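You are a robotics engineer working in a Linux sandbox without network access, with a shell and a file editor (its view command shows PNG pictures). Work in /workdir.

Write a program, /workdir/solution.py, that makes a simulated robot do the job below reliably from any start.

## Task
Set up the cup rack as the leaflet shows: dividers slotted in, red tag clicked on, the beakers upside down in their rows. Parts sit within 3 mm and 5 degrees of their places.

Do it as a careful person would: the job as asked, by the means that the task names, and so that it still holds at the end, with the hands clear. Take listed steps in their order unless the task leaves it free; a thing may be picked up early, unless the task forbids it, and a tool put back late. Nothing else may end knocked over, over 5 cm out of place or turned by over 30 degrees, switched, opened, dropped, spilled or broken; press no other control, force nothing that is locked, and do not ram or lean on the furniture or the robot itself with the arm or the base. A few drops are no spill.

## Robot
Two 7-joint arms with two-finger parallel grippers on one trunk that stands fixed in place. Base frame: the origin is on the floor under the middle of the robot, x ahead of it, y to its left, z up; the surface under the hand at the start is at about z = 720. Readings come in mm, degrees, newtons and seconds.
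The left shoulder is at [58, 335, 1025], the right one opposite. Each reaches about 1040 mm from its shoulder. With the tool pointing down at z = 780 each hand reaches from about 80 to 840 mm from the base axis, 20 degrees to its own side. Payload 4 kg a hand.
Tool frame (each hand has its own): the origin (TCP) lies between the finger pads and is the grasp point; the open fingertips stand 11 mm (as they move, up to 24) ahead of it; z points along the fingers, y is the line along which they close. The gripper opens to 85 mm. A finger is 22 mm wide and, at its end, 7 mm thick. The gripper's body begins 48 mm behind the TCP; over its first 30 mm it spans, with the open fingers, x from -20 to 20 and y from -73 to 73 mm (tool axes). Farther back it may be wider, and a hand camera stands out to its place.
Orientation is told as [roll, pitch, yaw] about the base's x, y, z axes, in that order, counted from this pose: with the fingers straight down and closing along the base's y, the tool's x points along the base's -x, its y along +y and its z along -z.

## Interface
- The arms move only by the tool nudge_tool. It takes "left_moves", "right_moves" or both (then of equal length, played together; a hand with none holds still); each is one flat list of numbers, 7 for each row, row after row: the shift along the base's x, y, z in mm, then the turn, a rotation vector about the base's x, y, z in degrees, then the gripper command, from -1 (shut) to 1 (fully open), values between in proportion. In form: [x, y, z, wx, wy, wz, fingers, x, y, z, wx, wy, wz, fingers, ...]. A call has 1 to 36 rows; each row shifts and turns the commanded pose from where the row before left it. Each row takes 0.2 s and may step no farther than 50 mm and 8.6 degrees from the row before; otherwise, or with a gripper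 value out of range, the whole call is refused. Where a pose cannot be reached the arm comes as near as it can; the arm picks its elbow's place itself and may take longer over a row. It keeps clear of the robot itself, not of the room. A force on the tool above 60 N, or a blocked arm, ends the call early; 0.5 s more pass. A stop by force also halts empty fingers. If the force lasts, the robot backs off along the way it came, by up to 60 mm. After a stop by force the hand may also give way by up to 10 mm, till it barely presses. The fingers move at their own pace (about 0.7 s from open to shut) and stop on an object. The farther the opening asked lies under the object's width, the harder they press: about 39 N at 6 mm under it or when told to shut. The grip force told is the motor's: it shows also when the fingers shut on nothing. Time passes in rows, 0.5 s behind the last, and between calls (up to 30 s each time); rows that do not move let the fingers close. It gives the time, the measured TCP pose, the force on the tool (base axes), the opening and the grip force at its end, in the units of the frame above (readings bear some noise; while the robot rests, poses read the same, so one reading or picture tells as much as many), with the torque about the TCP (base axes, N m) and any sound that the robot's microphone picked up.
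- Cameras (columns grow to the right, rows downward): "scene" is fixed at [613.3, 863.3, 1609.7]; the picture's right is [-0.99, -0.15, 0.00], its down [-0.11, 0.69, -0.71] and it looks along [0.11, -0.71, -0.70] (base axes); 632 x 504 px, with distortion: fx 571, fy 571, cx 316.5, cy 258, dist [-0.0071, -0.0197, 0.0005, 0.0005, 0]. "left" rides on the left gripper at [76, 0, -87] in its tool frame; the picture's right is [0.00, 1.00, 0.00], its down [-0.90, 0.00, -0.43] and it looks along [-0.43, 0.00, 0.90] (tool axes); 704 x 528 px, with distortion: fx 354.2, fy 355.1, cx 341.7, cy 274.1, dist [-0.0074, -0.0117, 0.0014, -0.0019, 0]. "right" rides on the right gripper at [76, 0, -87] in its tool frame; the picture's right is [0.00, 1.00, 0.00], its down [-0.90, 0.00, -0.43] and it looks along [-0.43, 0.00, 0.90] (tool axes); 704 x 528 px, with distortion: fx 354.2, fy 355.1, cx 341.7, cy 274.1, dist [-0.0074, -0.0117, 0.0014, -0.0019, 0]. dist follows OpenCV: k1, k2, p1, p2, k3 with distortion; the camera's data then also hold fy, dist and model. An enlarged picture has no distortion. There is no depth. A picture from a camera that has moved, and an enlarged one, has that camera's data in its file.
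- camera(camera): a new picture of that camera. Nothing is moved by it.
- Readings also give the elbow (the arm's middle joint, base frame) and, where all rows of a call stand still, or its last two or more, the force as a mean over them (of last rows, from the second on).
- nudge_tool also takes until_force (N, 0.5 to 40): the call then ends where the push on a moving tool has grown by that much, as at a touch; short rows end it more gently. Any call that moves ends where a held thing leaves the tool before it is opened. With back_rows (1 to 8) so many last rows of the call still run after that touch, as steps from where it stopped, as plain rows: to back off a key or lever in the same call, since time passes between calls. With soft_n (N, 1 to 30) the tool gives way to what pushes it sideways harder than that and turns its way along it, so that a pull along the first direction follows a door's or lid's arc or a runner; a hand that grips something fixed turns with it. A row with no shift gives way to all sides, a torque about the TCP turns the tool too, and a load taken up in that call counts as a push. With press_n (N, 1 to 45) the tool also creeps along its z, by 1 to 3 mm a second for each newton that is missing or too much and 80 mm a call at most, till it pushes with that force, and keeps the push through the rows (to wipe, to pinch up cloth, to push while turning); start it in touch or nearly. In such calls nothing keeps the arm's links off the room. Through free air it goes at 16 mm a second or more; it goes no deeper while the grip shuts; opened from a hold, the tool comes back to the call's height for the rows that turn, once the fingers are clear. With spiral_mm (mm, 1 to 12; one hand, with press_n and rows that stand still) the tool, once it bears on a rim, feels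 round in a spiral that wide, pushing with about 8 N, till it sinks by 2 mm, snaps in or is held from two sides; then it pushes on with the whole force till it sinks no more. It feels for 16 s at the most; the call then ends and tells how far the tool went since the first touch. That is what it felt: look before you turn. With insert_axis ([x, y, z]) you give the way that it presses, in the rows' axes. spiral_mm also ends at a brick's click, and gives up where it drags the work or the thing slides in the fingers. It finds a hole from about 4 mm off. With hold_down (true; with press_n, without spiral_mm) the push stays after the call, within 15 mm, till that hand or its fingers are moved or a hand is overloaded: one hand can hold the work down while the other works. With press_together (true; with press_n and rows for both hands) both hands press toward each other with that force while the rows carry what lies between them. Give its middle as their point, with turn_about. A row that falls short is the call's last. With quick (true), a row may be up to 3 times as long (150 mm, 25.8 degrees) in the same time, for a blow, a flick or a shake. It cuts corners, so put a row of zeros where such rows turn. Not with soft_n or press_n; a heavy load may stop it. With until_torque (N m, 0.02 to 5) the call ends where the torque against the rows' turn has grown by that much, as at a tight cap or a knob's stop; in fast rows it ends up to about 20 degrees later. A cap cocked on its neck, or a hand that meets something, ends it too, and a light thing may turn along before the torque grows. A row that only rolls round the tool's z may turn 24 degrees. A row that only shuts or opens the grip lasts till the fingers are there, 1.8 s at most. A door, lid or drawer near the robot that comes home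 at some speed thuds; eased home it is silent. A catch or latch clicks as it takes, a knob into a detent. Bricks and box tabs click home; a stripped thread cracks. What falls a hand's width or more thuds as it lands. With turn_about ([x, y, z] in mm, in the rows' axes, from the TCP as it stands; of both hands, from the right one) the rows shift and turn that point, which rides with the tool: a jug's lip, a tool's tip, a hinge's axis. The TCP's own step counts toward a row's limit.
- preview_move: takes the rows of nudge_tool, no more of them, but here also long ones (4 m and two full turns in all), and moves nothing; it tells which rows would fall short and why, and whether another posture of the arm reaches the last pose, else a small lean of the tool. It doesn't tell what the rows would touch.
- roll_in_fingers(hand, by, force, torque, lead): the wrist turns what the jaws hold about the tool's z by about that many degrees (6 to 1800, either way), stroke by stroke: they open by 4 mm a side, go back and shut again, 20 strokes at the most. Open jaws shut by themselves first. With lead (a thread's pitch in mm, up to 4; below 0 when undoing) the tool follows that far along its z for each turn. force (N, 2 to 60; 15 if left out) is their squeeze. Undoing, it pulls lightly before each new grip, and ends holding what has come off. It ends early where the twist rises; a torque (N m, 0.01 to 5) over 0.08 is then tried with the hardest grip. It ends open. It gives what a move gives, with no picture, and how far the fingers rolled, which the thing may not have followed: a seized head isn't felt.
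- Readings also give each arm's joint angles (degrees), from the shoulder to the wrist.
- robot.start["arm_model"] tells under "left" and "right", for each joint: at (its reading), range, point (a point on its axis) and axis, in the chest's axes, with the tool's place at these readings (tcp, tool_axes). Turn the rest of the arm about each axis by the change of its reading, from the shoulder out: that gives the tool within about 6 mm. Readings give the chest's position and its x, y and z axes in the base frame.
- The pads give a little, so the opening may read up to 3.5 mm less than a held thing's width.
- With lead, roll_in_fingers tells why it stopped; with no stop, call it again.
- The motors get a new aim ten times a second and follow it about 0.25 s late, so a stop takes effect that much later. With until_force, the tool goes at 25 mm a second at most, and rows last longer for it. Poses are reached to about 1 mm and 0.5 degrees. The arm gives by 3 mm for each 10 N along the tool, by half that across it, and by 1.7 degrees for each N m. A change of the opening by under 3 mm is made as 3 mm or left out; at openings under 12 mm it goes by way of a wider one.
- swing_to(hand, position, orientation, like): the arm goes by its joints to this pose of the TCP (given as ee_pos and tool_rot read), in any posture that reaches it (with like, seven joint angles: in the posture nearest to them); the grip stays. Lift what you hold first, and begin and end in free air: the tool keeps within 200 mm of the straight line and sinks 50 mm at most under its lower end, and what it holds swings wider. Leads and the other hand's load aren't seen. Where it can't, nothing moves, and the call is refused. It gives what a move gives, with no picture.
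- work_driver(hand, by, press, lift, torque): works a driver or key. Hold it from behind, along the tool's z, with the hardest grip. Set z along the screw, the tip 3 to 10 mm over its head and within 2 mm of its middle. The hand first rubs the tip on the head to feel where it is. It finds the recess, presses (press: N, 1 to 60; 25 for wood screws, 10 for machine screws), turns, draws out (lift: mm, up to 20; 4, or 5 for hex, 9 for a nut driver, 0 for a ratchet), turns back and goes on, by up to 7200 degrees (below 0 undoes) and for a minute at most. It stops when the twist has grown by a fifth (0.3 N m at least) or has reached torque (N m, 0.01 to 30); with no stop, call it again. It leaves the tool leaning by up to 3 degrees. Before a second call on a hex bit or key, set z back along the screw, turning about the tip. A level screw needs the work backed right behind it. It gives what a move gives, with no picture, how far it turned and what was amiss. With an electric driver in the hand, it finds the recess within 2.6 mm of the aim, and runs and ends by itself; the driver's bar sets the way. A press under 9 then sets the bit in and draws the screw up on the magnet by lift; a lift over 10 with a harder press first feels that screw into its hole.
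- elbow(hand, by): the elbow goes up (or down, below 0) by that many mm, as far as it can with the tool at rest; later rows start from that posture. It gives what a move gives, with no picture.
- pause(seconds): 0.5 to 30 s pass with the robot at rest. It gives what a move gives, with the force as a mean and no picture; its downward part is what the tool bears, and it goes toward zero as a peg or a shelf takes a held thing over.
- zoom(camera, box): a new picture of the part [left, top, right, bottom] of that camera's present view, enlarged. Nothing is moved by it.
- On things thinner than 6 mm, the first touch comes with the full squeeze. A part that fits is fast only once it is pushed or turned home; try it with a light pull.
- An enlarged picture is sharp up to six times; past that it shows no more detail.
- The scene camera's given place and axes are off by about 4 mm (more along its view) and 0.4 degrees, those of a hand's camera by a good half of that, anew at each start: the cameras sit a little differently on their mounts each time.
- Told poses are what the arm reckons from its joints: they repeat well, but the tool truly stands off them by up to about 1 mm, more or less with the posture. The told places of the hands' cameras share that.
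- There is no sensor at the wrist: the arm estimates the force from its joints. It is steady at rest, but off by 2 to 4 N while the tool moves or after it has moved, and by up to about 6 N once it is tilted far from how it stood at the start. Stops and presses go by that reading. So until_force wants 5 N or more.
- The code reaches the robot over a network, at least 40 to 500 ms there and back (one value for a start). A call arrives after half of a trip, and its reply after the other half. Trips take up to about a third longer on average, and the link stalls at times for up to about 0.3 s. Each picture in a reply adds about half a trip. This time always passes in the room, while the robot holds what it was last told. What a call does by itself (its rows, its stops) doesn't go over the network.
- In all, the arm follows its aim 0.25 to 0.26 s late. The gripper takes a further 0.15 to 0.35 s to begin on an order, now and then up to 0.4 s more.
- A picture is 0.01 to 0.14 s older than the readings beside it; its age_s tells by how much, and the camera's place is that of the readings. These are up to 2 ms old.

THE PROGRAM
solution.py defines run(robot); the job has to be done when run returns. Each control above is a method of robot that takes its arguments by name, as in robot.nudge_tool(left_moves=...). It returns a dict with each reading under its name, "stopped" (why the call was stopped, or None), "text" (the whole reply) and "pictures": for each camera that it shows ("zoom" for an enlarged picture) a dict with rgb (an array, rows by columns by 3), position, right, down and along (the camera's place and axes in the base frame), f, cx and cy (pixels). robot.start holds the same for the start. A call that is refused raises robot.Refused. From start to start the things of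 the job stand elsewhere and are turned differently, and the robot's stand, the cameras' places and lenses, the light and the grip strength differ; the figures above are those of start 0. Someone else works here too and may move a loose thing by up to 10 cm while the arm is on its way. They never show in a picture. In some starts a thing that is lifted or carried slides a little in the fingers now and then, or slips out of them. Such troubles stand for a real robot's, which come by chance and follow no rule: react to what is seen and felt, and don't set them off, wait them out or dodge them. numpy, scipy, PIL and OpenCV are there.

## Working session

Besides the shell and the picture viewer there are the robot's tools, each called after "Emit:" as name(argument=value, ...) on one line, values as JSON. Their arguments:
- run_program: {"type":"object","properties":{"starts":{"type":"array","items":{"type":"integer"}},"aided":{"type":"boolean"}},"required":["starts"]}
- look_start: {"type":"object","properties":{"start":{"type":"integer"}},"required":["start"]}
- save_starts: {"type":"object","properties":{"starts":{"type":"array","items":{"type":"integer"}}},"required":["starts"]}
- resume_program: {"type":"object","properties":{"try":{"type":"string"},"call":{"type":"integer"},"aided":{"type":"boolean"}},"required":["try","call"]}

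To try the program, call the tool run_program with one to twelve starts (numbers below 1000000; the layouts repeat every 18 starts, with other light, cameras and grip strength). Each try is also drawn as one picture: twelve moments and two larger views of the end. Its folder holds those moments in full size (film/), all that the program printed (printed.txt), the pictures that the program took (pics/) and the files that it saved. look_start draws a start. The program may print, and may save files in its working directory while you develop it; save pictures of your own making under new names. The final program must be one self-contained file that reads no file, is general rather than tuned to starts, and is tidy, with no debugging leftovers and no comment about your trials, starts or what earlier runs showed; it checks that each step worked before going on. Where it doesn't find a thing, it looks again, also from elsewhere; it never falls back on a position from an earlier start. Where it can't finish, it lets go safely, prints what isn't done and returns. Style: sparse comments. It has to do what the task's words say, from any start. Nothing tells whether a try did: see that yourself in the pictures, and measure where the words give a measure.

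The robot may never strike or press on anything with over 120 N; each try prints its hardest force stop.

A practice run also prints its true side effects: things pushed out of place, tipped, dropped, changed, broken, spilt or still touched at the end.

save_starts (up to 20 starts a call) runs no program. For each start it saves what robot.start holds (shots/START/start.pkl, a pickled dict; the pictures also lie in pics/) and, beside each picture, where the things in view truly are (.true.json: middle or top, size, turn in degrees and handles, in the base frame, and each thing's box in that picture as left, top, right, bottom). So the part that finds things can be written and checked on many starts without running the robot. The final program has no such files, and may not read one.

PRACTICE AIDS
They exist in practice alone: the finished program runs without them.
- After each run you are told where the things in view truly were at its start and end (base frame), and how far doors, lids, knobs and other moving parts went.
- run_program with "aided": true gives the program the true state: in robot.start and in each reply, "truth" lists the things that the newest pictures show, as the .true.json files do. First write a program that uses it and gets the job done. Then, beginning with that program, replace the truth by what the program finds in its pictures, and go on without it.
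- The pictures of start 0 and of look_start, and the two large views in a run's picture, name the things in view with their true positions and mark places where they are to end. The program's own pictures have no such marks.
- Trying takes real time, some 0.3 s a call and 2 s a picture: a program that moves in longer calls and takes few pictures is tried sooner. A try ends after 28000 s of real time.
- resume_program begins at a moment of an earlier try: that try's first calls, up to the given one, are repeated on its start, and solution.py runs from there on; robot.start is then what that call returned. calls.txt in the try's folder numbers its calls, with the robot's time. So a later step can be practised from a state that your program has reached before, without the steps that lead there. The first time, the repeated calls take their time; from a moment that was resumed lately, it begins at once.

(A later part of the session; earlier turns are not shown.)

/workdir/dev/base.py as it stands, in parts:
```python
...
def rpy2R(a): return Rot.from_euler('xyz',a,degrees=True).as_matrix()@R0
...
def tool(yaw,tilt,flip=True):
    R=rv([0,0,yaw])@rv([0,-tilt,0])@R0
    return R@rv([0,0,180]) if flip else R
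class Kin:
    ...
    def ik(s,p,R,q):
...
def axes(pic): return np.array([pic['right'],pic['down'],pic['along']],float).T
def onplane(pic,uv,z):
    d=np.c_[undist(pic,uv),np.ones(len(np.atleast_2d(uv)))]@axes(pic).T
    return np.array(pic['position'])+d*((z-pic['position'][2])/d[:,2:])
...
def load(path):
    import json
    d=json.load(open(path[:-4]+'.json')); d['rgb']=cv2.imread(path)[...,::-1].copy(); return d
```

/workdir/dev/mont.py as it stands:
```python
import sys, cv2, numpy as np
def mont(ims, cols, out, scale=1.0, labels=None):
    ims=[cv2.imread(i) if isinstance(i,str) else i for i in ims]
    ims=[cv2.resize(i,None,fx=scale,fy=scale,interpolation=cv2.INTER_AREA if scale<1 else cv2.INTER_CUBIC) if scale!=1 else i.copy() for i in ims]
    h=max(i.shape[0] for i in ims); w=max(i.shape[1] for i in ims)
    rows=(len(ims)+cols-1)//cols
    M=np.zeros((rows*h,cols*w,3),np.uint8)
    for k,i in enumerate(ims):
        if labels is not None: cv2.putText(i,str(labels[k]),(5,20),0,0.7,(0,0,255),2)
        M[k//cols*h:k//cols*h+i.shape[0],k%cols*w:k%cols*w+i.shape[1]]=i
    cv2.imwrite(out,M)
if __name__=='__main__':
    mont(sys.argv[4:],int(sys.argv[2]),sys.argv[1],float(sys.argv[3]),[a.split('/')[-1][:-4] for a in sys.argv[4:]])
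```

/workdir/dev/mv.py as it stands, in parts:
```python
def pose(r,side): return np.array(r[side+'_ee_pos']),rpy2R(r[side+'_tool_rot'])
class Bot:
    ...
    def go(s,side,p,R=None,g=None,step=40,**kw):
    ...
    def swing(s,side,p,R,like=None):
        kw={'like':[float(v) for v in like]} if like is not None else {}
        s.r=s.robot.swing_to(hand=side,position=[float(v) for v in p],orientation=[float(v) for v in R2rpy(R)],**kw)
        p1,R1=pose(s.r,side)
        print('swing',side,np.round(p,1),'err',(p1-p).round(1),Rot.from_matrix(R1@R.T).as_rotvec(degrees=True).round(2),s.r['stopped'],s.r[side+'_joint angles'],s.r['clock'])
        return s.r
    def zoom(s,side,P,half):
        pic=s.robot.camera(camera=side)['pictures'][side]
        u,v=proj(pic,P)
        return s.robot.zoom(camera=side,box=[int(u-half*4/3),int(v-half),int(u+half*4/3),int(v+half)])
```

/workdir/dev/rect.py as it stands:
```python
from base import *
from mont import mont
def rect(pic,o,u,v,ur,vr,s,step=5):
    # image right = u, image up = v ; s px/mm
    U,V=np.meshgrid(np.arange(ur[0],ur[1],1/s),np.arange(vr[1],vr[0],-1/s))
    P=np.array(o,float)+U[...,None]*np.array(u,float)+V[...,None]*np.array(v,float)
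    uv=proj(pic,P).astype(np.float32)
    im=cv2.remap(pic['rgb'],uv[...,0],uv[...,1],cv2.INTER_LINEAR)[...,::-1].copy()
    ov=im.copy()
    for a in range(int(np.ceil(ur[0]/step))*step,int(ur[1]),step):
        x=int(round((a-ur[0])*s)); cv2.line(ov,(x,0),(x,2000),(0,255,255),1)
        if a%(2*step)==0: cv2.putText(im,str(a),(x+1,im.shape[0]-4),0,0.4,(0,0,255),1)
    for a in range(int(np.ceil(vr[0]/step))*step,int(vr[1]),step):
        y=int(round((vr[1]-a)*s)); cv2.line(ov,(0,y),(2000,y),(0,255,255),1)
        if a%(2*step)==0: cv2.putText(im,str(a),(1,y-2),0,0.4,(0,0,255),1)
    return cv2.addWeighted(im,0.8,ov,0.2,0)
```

Emit:
run_program(starts=[8], aided=true)

```text
start 8: the program ran to its end; ended at 39 s after 28 calls; force stops 0; side effects: none; picture: runs/007_start8/film.png
truly, at the start (base frame, mm): cup rack middle [717.0, -16.0, 747.0], turned -90.0 degrees; long divider middle [727.0, 356.0, 747.0], turned 180.0 degrees; long divider middle [727.0, 318.0, 747.0], turned 180.0 degrees; short divider middle [763.0, 278.0, 747.0], turned 180.0 degrees; short divider middle [763.0, 238.0, 747.0], turned 180.0 degrees; short divider middle [763.0, 198.0, 747.0], turned 180.0 degrees; espresso beaker middle [617.0, -306.0, 763.0], turned 0.0 degrees; espresso beaker middle [617.0, -232.0, 763.0], turned 0.0 degrees; espresso beaker middle [763.0, -380.0, 763.0], turned 0.0 degrees; espresso beaker middle [617.0, -380.0, 763.0], turned 0.0 degrees; espresso beaker middle [836.0, -306.0, 763.0], turned 0.0 degrees; espresso beaker middle [836.0, -232.0, 763.0], turned 0.0 degrees; espresso beaker middle [763.0, -306.0, 763.0], turned 0.0 degrees; espresso beaker middle [763.0, -232.0, 763.0], turned 0.0 degrees; espresso beaker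 middle [690.0, -306.0, 763.0], turned 0.0 degrees; espresso beaker middle [690.0, -232.0, 763.0], turned 0.0 degrees
truly, at the end (base frame, mm): cup rack middle [717.0, -16.0, 747.0], turned -90.0 degrees; long divider middle [727.0, 356.0, 747.0], turned 180.0 degrees; long divider middle [727.0, 318.0, 747.0], turned 180.0 degrees; short divider middle [763.0, 278.0, 747.0], turned 180.0 degrees; short divider middle [763.0, 238.0, 747.0], turned 180.0 degrees; short divider middle [763.0, 198.0, 747.0], turned 180.0 degrees; espresso beaker middle [617.0, -306.0, 763.0], turned 0.0 degrees; espresso beaker middle [617.0, -232.0, 763.0], turned 0.0 degrees; espresso beaker middle [763.0, -380.0, 763.0], turned 0.0 degrees; espresso beaker middle [617.0, -380.0, 763.0], turned 0.0 degrees; espresso beaker middle [836.0, -306.0, 763.0], turned 0.0 degrees; espresso beaker middle [836.0, -232.0, 763.0], turned 0.0 degrees; espresso beaker middle [763.0, -306.0, 763.0], turned 0.0 degrees; espresso beaker middle [763.0, -232.0, 763.0], turned 0.0 degrees; espresso beaker middle [690.0, -306.0, 763.0], turned 0.0 degrees; espresso beaker middle [690.0, -232.0, 763.0], turned 0.0 degrees
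[ 37.50390866  24.06404956  31.49248357  87.48084025 -12.94164628
  72.09747808  -4.24540443]
swing right [ 500 -200 1000] err [0.  0.6 0. ] [ 0.1  0.1 -0.2] None [38.5, 24.4, 33.0, 87.3, -13.7, 72.4, -3.7] 8.6
right hand would fall short: row 1 (row 1: joint 4 at its end (1 is at the shoulder); short by 74.0 mm and 0.0 degrees; no clear posture reaches the last pose from here; it does with the tool turned by [21.0, -21.0, 0.0] degrees about the base axes)
[-42.66476593  43.72835439 -71.56898085  98.11188327  13.10662966
  39.73218761  48.76418614]
swing left [ 560  150 1000] err [ 0.3 -0.2  0.3] [ 0.07  0.11 -0.06] None [-42.4, 43.4, -71.0, 97.9, 12.4, 39.8, 49.4] 13.7
go left [ 520   60 1000] err [-0.1 -0.3  0.3] [-0.08 -0.19  0.33] None [0.9, -0.1, -2.5] 85.2 [-44.5, 120.1, -98.7, 104.6, 16.9, 29.6, 92.4] []
go right [ 500 -200 1000] err [ 0.  -0.9  0.2] [-0.3 -0.2  0.3] None [1.4, 0.0, -1.7] 85.2 [38.7, 24.2, 33.0, 87.7, -13.2, 72.0, -3.5] []
go right [ 500 -200 1000] err [0.  0.8 0.2] [0.  0.  0.1] None [0.2, -0.8, -0.3] 85.2 [25.0, 22.7, 12.6, 86.8, -5.1, 71.1, 78.4] []
go right [ 500 -200 1000] err [ 0.1  0.  -0.2] [0. 0. 0.] None [0.5, -0.8, -2.3] 55.2 [24.9, 22.7, 12.6, 86.9, -5.1, 71.0, 78.4] []
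go right [ 500 -200 1000] err [ 0.1  0.  -0.3] [-0.   0.1  0. ] None [0.6, -0.9, -2.3] 25.2 [24.9, 22.7, 12.6, 86.9, -5.1, 71.0, 78.4] []
go right [ 500 -200 1000] err [-0.2 -0.1  0.8] [0. 0. 0.] None [0.7, -0.5, -2.7] 0.0 [24.9, 22.6, 12.6, 86.8, -5.1, 71.2, 78.4] []
go right [ 500 -200 1000] err [-0.7 -0.1 -0.5] [ 0.4  0.  -0. ] None [0.5, -0.3, -0.6] 0.0 [37.6, 24.0, 32.0, 87.9, -13.5, 71.8, -3.7] []
go left [ 500  300 1000] err [-0.2  1.1  0.4] [-0.07  0.07  0.12] None [1.6, -0.6, -1.4] 85.2 [-85.9, 65.8, -85.6, 132.4, 8.5, 2.1, 66.4] []
go right [520 -20 900] err [0.8 0.1 0.4] [ 0.07 -0.07 -0.6 ] None [1.0, -0.6, -2.2] 85.2 [2.5, 33.1, -36.1, 124.1, -25.7, -18.8, 43.1] []
go right [500  20 790] err [-0.6  0.2 -0.4] [-0.13  0.15  0.1 ] None [2.0, 0.5, -2.5] 85.2 [17.7, 56.3, -23.9, 131.2, -3.6, -58.7, 24.0] []
```

```bash
cd /workdir/dev; python3 - <<'E'
from rect import *
import glob
f=sorted(glob.glob('../runs/007*/pics/*zoom.png'))
ims=[rect(load(a),[500,-200,1000],[-1,0,0],[0,0,1],(-120,120),(-40,200),2.4,10) for a in f[:6]]
mont(ims,3,'a.png')
mont([f[6],sorted(glob.glob('../runs/007*/pics/*right.png'))[1]],2,'b.png',0.8)
E
```

```text
(no output)
```

View /workdir/dev/a.png

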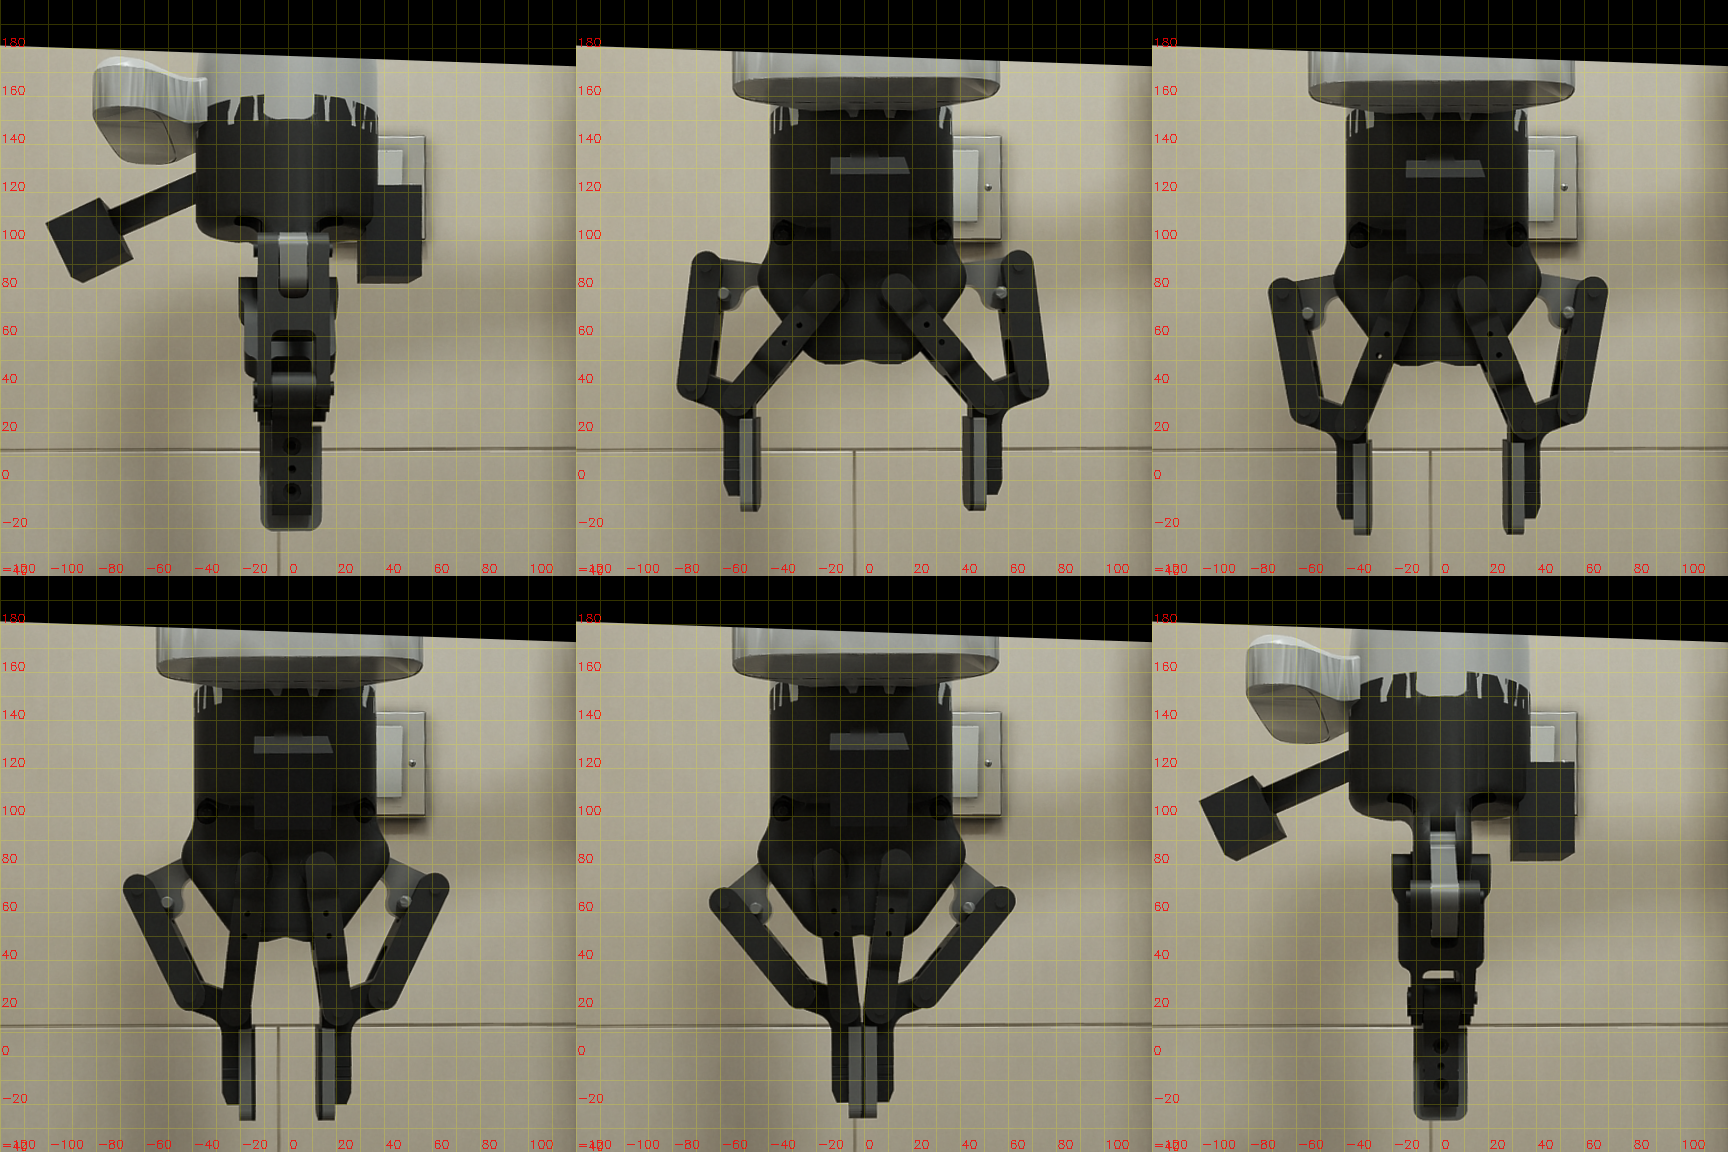

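View /workdir/dev/b.png

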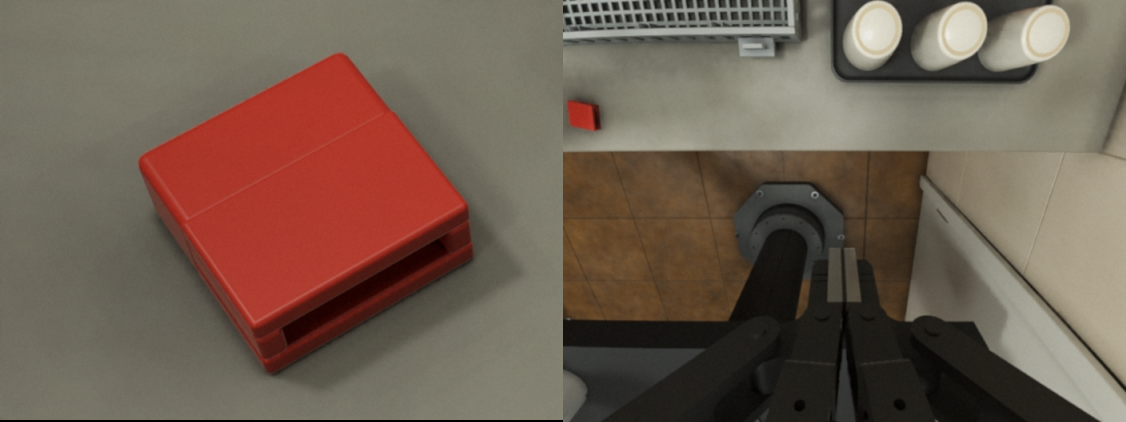

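```bash
cd /workdir; cat > dev/e4.py <<'E'
def run(robot):
    b=Bot(robot)
    k=Kin(robot.start,'left')
    R=tool(0,40); p=np.array([580.,20,800])
    b.swing('left',p+[0,0,120],R,k.ik(p+[0,0,120],R,[30,40,0,90,0,40,0]))
    b.go('left',p,R)
    def n(rows,**kw):
        r=robot.nudge_tool(left_moves=[float(v) for row in rows for v in list(row)+[-1]],**kw); b.r=r
        P,Q=pose(r,'left')
        print(rows[0],len(rows),kw,(P-p).round(1),Rot.from_matrix(Q@R.T).as_rotvec(degrees=True).round(2),r['left_ft_force'],r['stopped'],r['clock'])
        return r
    for i in range(3): n([[0]*6])
    for i in range(6): n([[0.3,0,0,0,0,0]])
    for i in range(6): n([[-0.3,0,0,0,0,0]])
    for i in range(3): n([[0,0.5,0,0,0,0]])
    for i in range(2): n([[0,0,0,0,0,0.3]])
    for i in range(3):
        n([[0,0,-10,0,0,0]]*2); n([[0,0,10,0,0,0]]*2)
    for i in range(4): n([[0,0,-5,0,0,0]])
    r=n([[0,0,-4,0,0,0]]*12,until_force=6); print(r['text'])
    n([[0]*6]*2)
    n([[0,0,2,0,0,0]])
    n([[0,0,2,0,0,0]])
    r=n([[0,0,-1,0,0,0]]*12,until_force=6)
    r=n([[0,0,0,0,0,0]]*5,press_n=20,insert_axis=[0,0,-1]); print(r['text'])
    n([[0,0,10,0,0,0]]*3)
    print(robot.elbow(hand='left',by=-30)['text'])
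E
cat dev/base.py dev/mv.py dev/e4.py > solution.py; sed -i 's/580.,20,800/555.,-10,800/' solution.py
```

```text
(no output)
```

Emit:
run_program(starts=[12], aided=true)

```text
start 12: the program ran to its end; ended at 68 s after 40 calls; force stops 0; side effects: none; picture: runs/008_start12/film.png
truly, at the start (base frame, mm): 
truly, at the end (base frame, mm): 
[1.0, 0.0, 0.0], [0.0, 1.0, 0.0], [0.0, 0.0, 1.0]]
stopped in row 11 (left hand): the force on the tool changed by as much as was asked; the commanded pose now lies on the row's line, as far along as the tool got
[0, 0, 0, 0, 0, 0] 2 {} [  0.3   2.1 -54.2] [-0.15  0.1   0.37] [-0.4, -0.6, 0.5] None 54.7
[0, 0, 2, 0, 0, 0] 1 {} [  0.1   2.  -52. ] [-0.15  0.1   0.37] [-0.6, -1.7, 0.3] None 55.8
[0, 0, 2, 0, 0, 0] 1 {} [  0.2   2.  -49.9] [-0.15  0.1   0.37] [-0.4, -1.4, -0.2] None 57.0
[0, 0, -1, 0, 0, 0] 12 {'until_force': 6} [ -0.2   2.2 -54.2] [-0.15  0.2   0.37] [-2.2, 0.5, 0.6] stopped in row 8 (left hand): the force on the tool changed by as much as was asked; the commanded pose now lies on the row's line, as far along as the tool got 59.6
[0, 0, 0, 0, 0, 0] 5 {'press_n': 20, 'insert_axis': [0, 0, -1]} [ -0.1   2.1 -54.3] [-0.38 -0.3   0.48] [-7.8, 4.5, 19.7] None 61.6
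clock: 61.6
left_ee_pos: [554.9, -7.9, 745.7]
left_tool_rot: [0.5, 40.3, -179.2]
left_ft_force: [-7.8, 4.5, 19.7]
left_mean force: [-7.29, 4.04, 16.77]
left_torque: [-0.04, -0.01, 0.15]
left_gripper_width: 0.0
left_grip_force: 32.6
left_joint angles: [74.3, 60.0, 39.5, 106.9, -4.5, -3.5, -55.2]
left_elbow: [165.0, -21.0, 1231.9]
right_ee_pos: [546.2, -430.9, 1031.5]
right_tool_rot: [0.0, -0.1, 0.0]
right_ft_force: [-0.3, 0.2, -0.2]
right_mean force: [-0.34, 0.22, -0.24]
right_torque: [-0.04, -0.04, 0.01]
right_gripper_width: 85.1
right_grip_force: 0.1
right_joint angles: [23.7, 37.4, 67.3, 76.0, -34.1, 88.0, -140.1]
right_elbow: [302.0, -233.8, 1355.1]
left joints allow a turn about the tool's z of: [350.0, -210.0]
chest position: [-0.4, 0.2, 1024.9]
chest axes: [[1.0, 0.0, 0.0005], [0.0, 1.0, -0.0001], [-0.0005, 0.0001, 1.0]]
[0, 0, 10, 0, 0, 0] 3 {} [ -0.5   1.7 -35.3] [-0.23  0.4   0.51] [0.1, -2.1, -2.1] None 63.1
clock: 67.7
left_ee_pos: [562.7, -18.6, 769.8]
left_tool_rot: [2.1, 41.5, -179.4]
left_ft_force: [-0.7, -1.1, -1.4]
left_torque: [-0.11, 0.19, 0.13]
left_gripper_width: 0.0
left_grip_force: 32.1
left_joint angles: [78.2, 60.2, 46.7, 106.8, 56.7, -6.3, -117.4]
left_elbow: [143.0, -28.1, 1230.1]
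right_ee_pos: [546.7, -430.9, 1031.2]
right_tool_rot: [0.0, 0.0, 0.0]
right_ft_force: [0.5, 0.0, -1.0]
right_torque: [0.01, 0.04, 0.01]
right_gripper_width: 85.1
right_grip_force: 0.1
right_joint angles: [23.7, 37.4, 67.3, 76.0, -34.1, 88.0, -140.1]
right_elbow: [302.0, -233.8, 1355.1]
chest position: [0.1, 0.1, 1024.9]
chest axes: [[1.0, 0.0, 0.0], [0.0, 1.0, 0.0], [0.0, 0.0, 1.0]]
```

```bash
cd /workdir; grep -v "^right_\|^chest" runs/008*/printed.txt | head -70 | cut -c1-330
```

```text
swing left [555. -10. 920.] err [ 0.  -0.4  0.2] [ 0.15 -0.2  -0.07] None [78.8, 38.9, 46.0, 103.3, 4.6, 17.8, -51.0] 10.7
go left [555. -10. 800.] err [ 0.5  1.  -0.7] [-0.15  0.1  -0.03] None [-1.0, -1.6, -0.6] 85.1 [75.0, 52.6, 41.0, 107.1, -0.2, 2.2, -54.3] []
[0, 0, 0, 0, 0, 0] 1 {} [ 0.4  0.7 -0.3] [-0.15  0.1  -0.13] [-0.9, -1.6, -0.5] None 14.7
[0, 0, 0, 0, 0, 0] 1 {} [ 0.4  0.7 -0.3] [-0.15  0.1  -0.13] [-0.8, -1.4, -0.7] None 15.9
[0, 0, 0, 0, 0, 0] 1 {} [ 0.4  0.7 -0.3] [-0.15  0.1  -0.13] [-0.9, -1.5, -0.7] None 17.0
[0.3, 0, 0, 0, 0, 0] 1 {} [ 0.4  0.7 -0.3] [-0.15  0.1  -0.13] [-0.8, -1.5, -0.5] None 18.3
[0.3, 0, 0, 0, 0, 0] 1 {} [ 0.4  0.7 -0.3] [-0.15  0.1  -0.13] [-0.9, -1.5, -0.7] None 19.4
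[0.3, 0, 0, 0, 0, 0] 1 {} [ 0.4  0.7 -0.4] [-0.15  0.1  -0.13] [-0.9, -1.7, -0.7] None 20.7
[0.3, 0, 0, 0, 0, 0] 1 {} [ 1.1 -0.1 -0.1] [-0.15  0.1  -0.13] [-0.6, -1.3, -0.5] None 21.9
[0.3, 0, 0, 0, 0, 0] 1 {} [ 1.8  0.5 -0.5] [-0.15  0.1  -0.13] [-0.9, -1.6, -0.8] None 23.0
[0.3, 0, 0, 0, 0, 0] 1 {} [ 1.8  0.5 -0.4] [-0.15  0.1  -0.13] [-0.8, -1.8, -0.6] None 24.2
[-0.3, 0, 0, 0, 0, 0] 1 {} [ 1.8  0.6 -0.4] [-0.15  0.1  -0.13] [-0.7, -1.7, -0.7] None 25.3
[-0.3, 0, 0, 0, 0, 0] 1 {} [ 1.8  0.5 -0.4] [-0.15  0.1  -0.13] [-0.8, -1.8, -0.6] None 26.5
[-0.3, 0, 0, 0, 0, 0] 1 {} [ 0.8 -0.1 -0.1] [-0.15  0.1  -0.03] [-0.3, -1.4, -0.5] None 27.7
[-0.3, 0, 0, 0, 0, 0] 1 {} [ 0.8 -0.1 -0.2] [-0.15  0.1  -0.13] [-0.3, -1.5, -0.4] None 28.9
[-0.3, 0, 0, 0, 0, 0] 1 {} [ 0.4  0.7 -0.4] [-0.15  0.1  -0.13] [0.3, -1.9, -1.1] None 30.0
[-0.3, 0, 0, 0, 0, 0] 1 {} [ 0.4  0.6 -0.4] [-0.15  0.1  -0.13] [0.4, -2.0, -1.2] None 31.2
[0, 0.5, 0, 0, 0, 0] 1 {} [ 0.5  0.6 -0.4] [-0.15  0.1  -0.13] [0.4, -1.9, -1.0] None 32.3
[0, 0.5, 0, 0, 0, 0] 1 {} [-0.5  1.7 -0.3] [-0.15  0.1  -0.13] [-0.2, -2.3, 0.1] None 33.5
[0, 0.5, 0, 0, 0, 0] 1 {} [-0.4  1.6 -0.3] [-0.15  0.1  -0.13] [-0.2, -2.4, 0.1] None 34.6
[0, 0, 0, 0, 0, 0.3] 1 {} [ 0.4  2.  -0.3] [-0.15  0.1   0.47] [-2.0, -3.1, -0.8] None 35.8
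[0, 0, 0, 0, 0, 0.3] 1 {} [ 0.3  2.1 -0.4] [-0.15  0.1   0.37] [-1.9, -3.1, -0.9] None 36.9
[0, 0, -10, 0, 0, 0] 2 {} [  0.4   1.5 -20.2] [-0.15  0.1   0.47] [-0.1, -1.1, 0.8] None 38.3
[0, 0, 10, 0, 0, 0] 2 {} [ 0.   2.9 -0.6] [-0.15  0.2   0.37] [-1.3, -1.1, -1.5] None 39.8
[0, 0, -10, 0, 0, 0] 2 {} [ -0.1   2.1 -20.2] [-0.15  0.1   0.47] [-1.9, -0.9, -1.0] None 41.2
[0, 0, 10, 0, 0, 0] 2 {} [-0.3  2.5 -0.1] [-0.15  0.2   0.37] [-1.3, -0.3, -3.2] None 42.6
[0, 0, -10, 0, 0, 0] 2 {} [  0.    2.  -20.2] [-0.15  0.1   0.37] [-1.2, -1.9, -0.1] None 44.0
[0, 0, 10, 0, 0, 0] 2 {} [-0.2  2.3 -0.5] [-0.15  0.2   0.37] [-0.8, -1.3, -0.7] None 45.4
[0, 0, -5, 0, 0, 0] 1 {} [-0.1  1.9 -4.9] [-0.23  0.1   0.41] [-0.1, -1.0, -0.6] None 46.6
[0, 0, -5, 0, 0, 0] 1 {} [ -0.2   2.1 -10.8] [-0.15  0.1   0.37] [-1.1, -0.3, -0.3] None 47.7
[0, 0, -5, 0, 0, 0] 1 {} [ -0.1   1.8 -15.6] [-0.15  0.1   0.47] [-1.3, -0.7, 0.0] None 48.9
[0, 0, -5, 0, 0, 0] 1 {} [  0.2   1.5 -20.2] [-0.15  0.1   0.47] [-0.6, -1.8, -0.3] None 50.2
[0, 0, -4, 0, 0, 0] 12 {'until_force': 6} [  0.    2.2 -54.2] [-0.15  0.2   0.37] [-0.6, -0.6, 0.6] stopped in row 11 (left hand): the force on the tool changed by as much as was asked; the commanded pose now lies on the row's line, as far along as the tool got 53.3
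clock: 53.3
left_ee_pos: [555.0, -7.8, 745.8]
left_tool_rot: [0.2, 39.8, -179.5]
left_ft_force: [-0.6, -0.6, 0.6]
left_torque: [-0.11, 0.05, 0.25]
left_gripper_width: 0.0
left_grip_force: 32.3
left_joint angles: [74.0, 59.6, 39.2, 106.6, -3.9, -2.9, -55.1]
left_elbow: [167.1, -18.7, 1234.0]
left joints allow a turn about the tool's z of: [350.0, -210.0]
stopped in row 11 (left hand): the force on the tool changed by as much as was asked; the commanded pose now lies on the row's line, as far along as the tool got
[0, 0, 0, 0, 0, 0] 2 {} [  0.3   2.1 -54.2] [-0.15  0.1   0.37] [-0.4, -0.6, 0.5] None 54.7
[0, 0, 2, 0, 0, 0] 1 {} [  0.1   2.  -52. ] [-0.15  0.1   0.37] [-0.6, -1.7, 0.3] None 55.8
[0, 0, 2, 0, 0, 0] 1 {} [  0.2   2.  -49.9] [-0.15  0.1   0.37] [-0.4, -1.4, -0.2] None 57.0
[0, 0, -1, 0, 0, 0] 12 {'until_force': 6} [ -0.2   2.2 -54.2] [-0.15  0.2   0.37] [-2.2, 0.5, 0.6] stopped in row 8 (left hand): the force on the tool changed by as much as was asked; the commanded pose now lies on the row's line, as far along as the tool got 59.6
[0, 0, 0, 0, 0, 0] 5 {'press_n': 20, 'insert_axis': [0, 0, -1]} [ -0.1   2.1 -54.3] [-0.38 -0.3   0.48] [-7.8, 4.5, 19.7] None 61.6
clock: 61.6
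left_ee_pos: [554.9, -7.9, 745.7]
left_tool_rot: [0.5, 40.3, -179.2]
left_ft_force: [-7.8, 4.5, 19.7]
left_mean force: [-7.29, 4.04, 16.77]
left_torque: [-0.04, -0.01, 0.15]
left_gripper_width: 0.0
left_grip_force: 32.6
left_joint angles: [74.3, 60.0, 39.5, 106.9, -4.5, -3.5, -55.2]
left_elbow: [165.0, -21.0, 1231.9]
left joints allow a turn about the tool's z of: [350.0, -210.0]
[0, 0, 10, 0, 0, 0] 3 {} [ -0.5   1.7 -35.3] [-0.23  0.4   0.51] [0.1, -2.1, -2.1] None 63.1
clock: 67.7
left_ee_pos: [562.7, -18.6, 769.8]
left_tool_rot: [2.1, 41.5, -179.4]
left_ft_force: [-0.7, -1.1, -1.4]
left_torque: [-0.11, 0.19, 0.13]
left_gripper_width: 0.0
left_grip_force: 32.1
left_joint angles: [78.2, 60.2, 46.7, 106.8, 56.7, -6.3, -117.4]
left_elbow: [143.0, -28.1, 1230.1]
```

```bash
cd /workdir/dev; python3 - <<'E'
from rect import *
import glob,pickle
L=lambda n: load(f'../runs/005_start8/pics/{n}.png')
p=L('028_zoom'); d=np.array([617,-232.])-np.array(p['position'][:2]); d/=np.linalg.norm(d)
a=rect(p,[617,-232,726],[d[1],-d[0],0],[0,0,1],(-40,40),(-2,78),7)
b=rect(load('../runs/004_start8/pics/006_right.png'),[690,-306,800],[0,-1,0],[1,0,0],(-40,40),(-40,40),7)
t=load(sorted(glob.glob('../runs/007*/pics/*zoom.png'))[6])
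C=onplane(t,[[315,412],[588,258]],732.); print(C, np.linalg.norm(C[0]-C[1]))
u=C[1]-C[0]; u/=np.linalg.norm(u)
c=rect(t,np.r_[C[0][:2],720],u,[0,0,1],(-5,35),(-15,25),14)
mont([a,b,c],3,'a.png')
s=pickle.load(open('../shots/0/start.pkl','rb'))
print(onplane(s['pictures']['right'],[[97,115],[150,330],[700,121],[270,273]],720.),onplane(s['pictures']['right'],[[270,273]],800.))
s=pickle.load(open('../shots/8/start.pkl','rb'))
e=rect(s['pictures']['scene'],[727,278,734],[0,-1,0],[1,0,0],(-140,140),(-170,170),1.7,10)
P=s['pictures']['left']; R=rpy2R(s['left_tool_rot']); o=np.array(s['left_ee_pos'])
print((P['position']-o)@R, R.T@axes(P))
f=rect(P,o+R@[11,0,0],R[:,1],R[:,2],(-65,65),(-45,25),8)
mont([f,e],2,'b.png')
E
```

```text
[[524.77945954  97.01075115 732.        ]
 [553.87925667  90.2534893  732.        ]] 29.874048616282682
[[ 496.1520147  -491.17261229  720.        ]
 [ 725.18668248 -496.0735106   720.        ]
 [ 497.36488527   56.53089241  720.        ]
 [ 652.10446811 -350.11149206  720.        ]] [[ 614.19766925 -332.21469345  800.        ]]
[ 75.2  -0.7 -86.7] [[ 2.500e-03 -9.029e-01 -4.298e-01]
 [ 1.000e+00  2.300e-03  1.000e-03]
 [ 1.000e-04 -4.298e-01  9.029e-01]]
```

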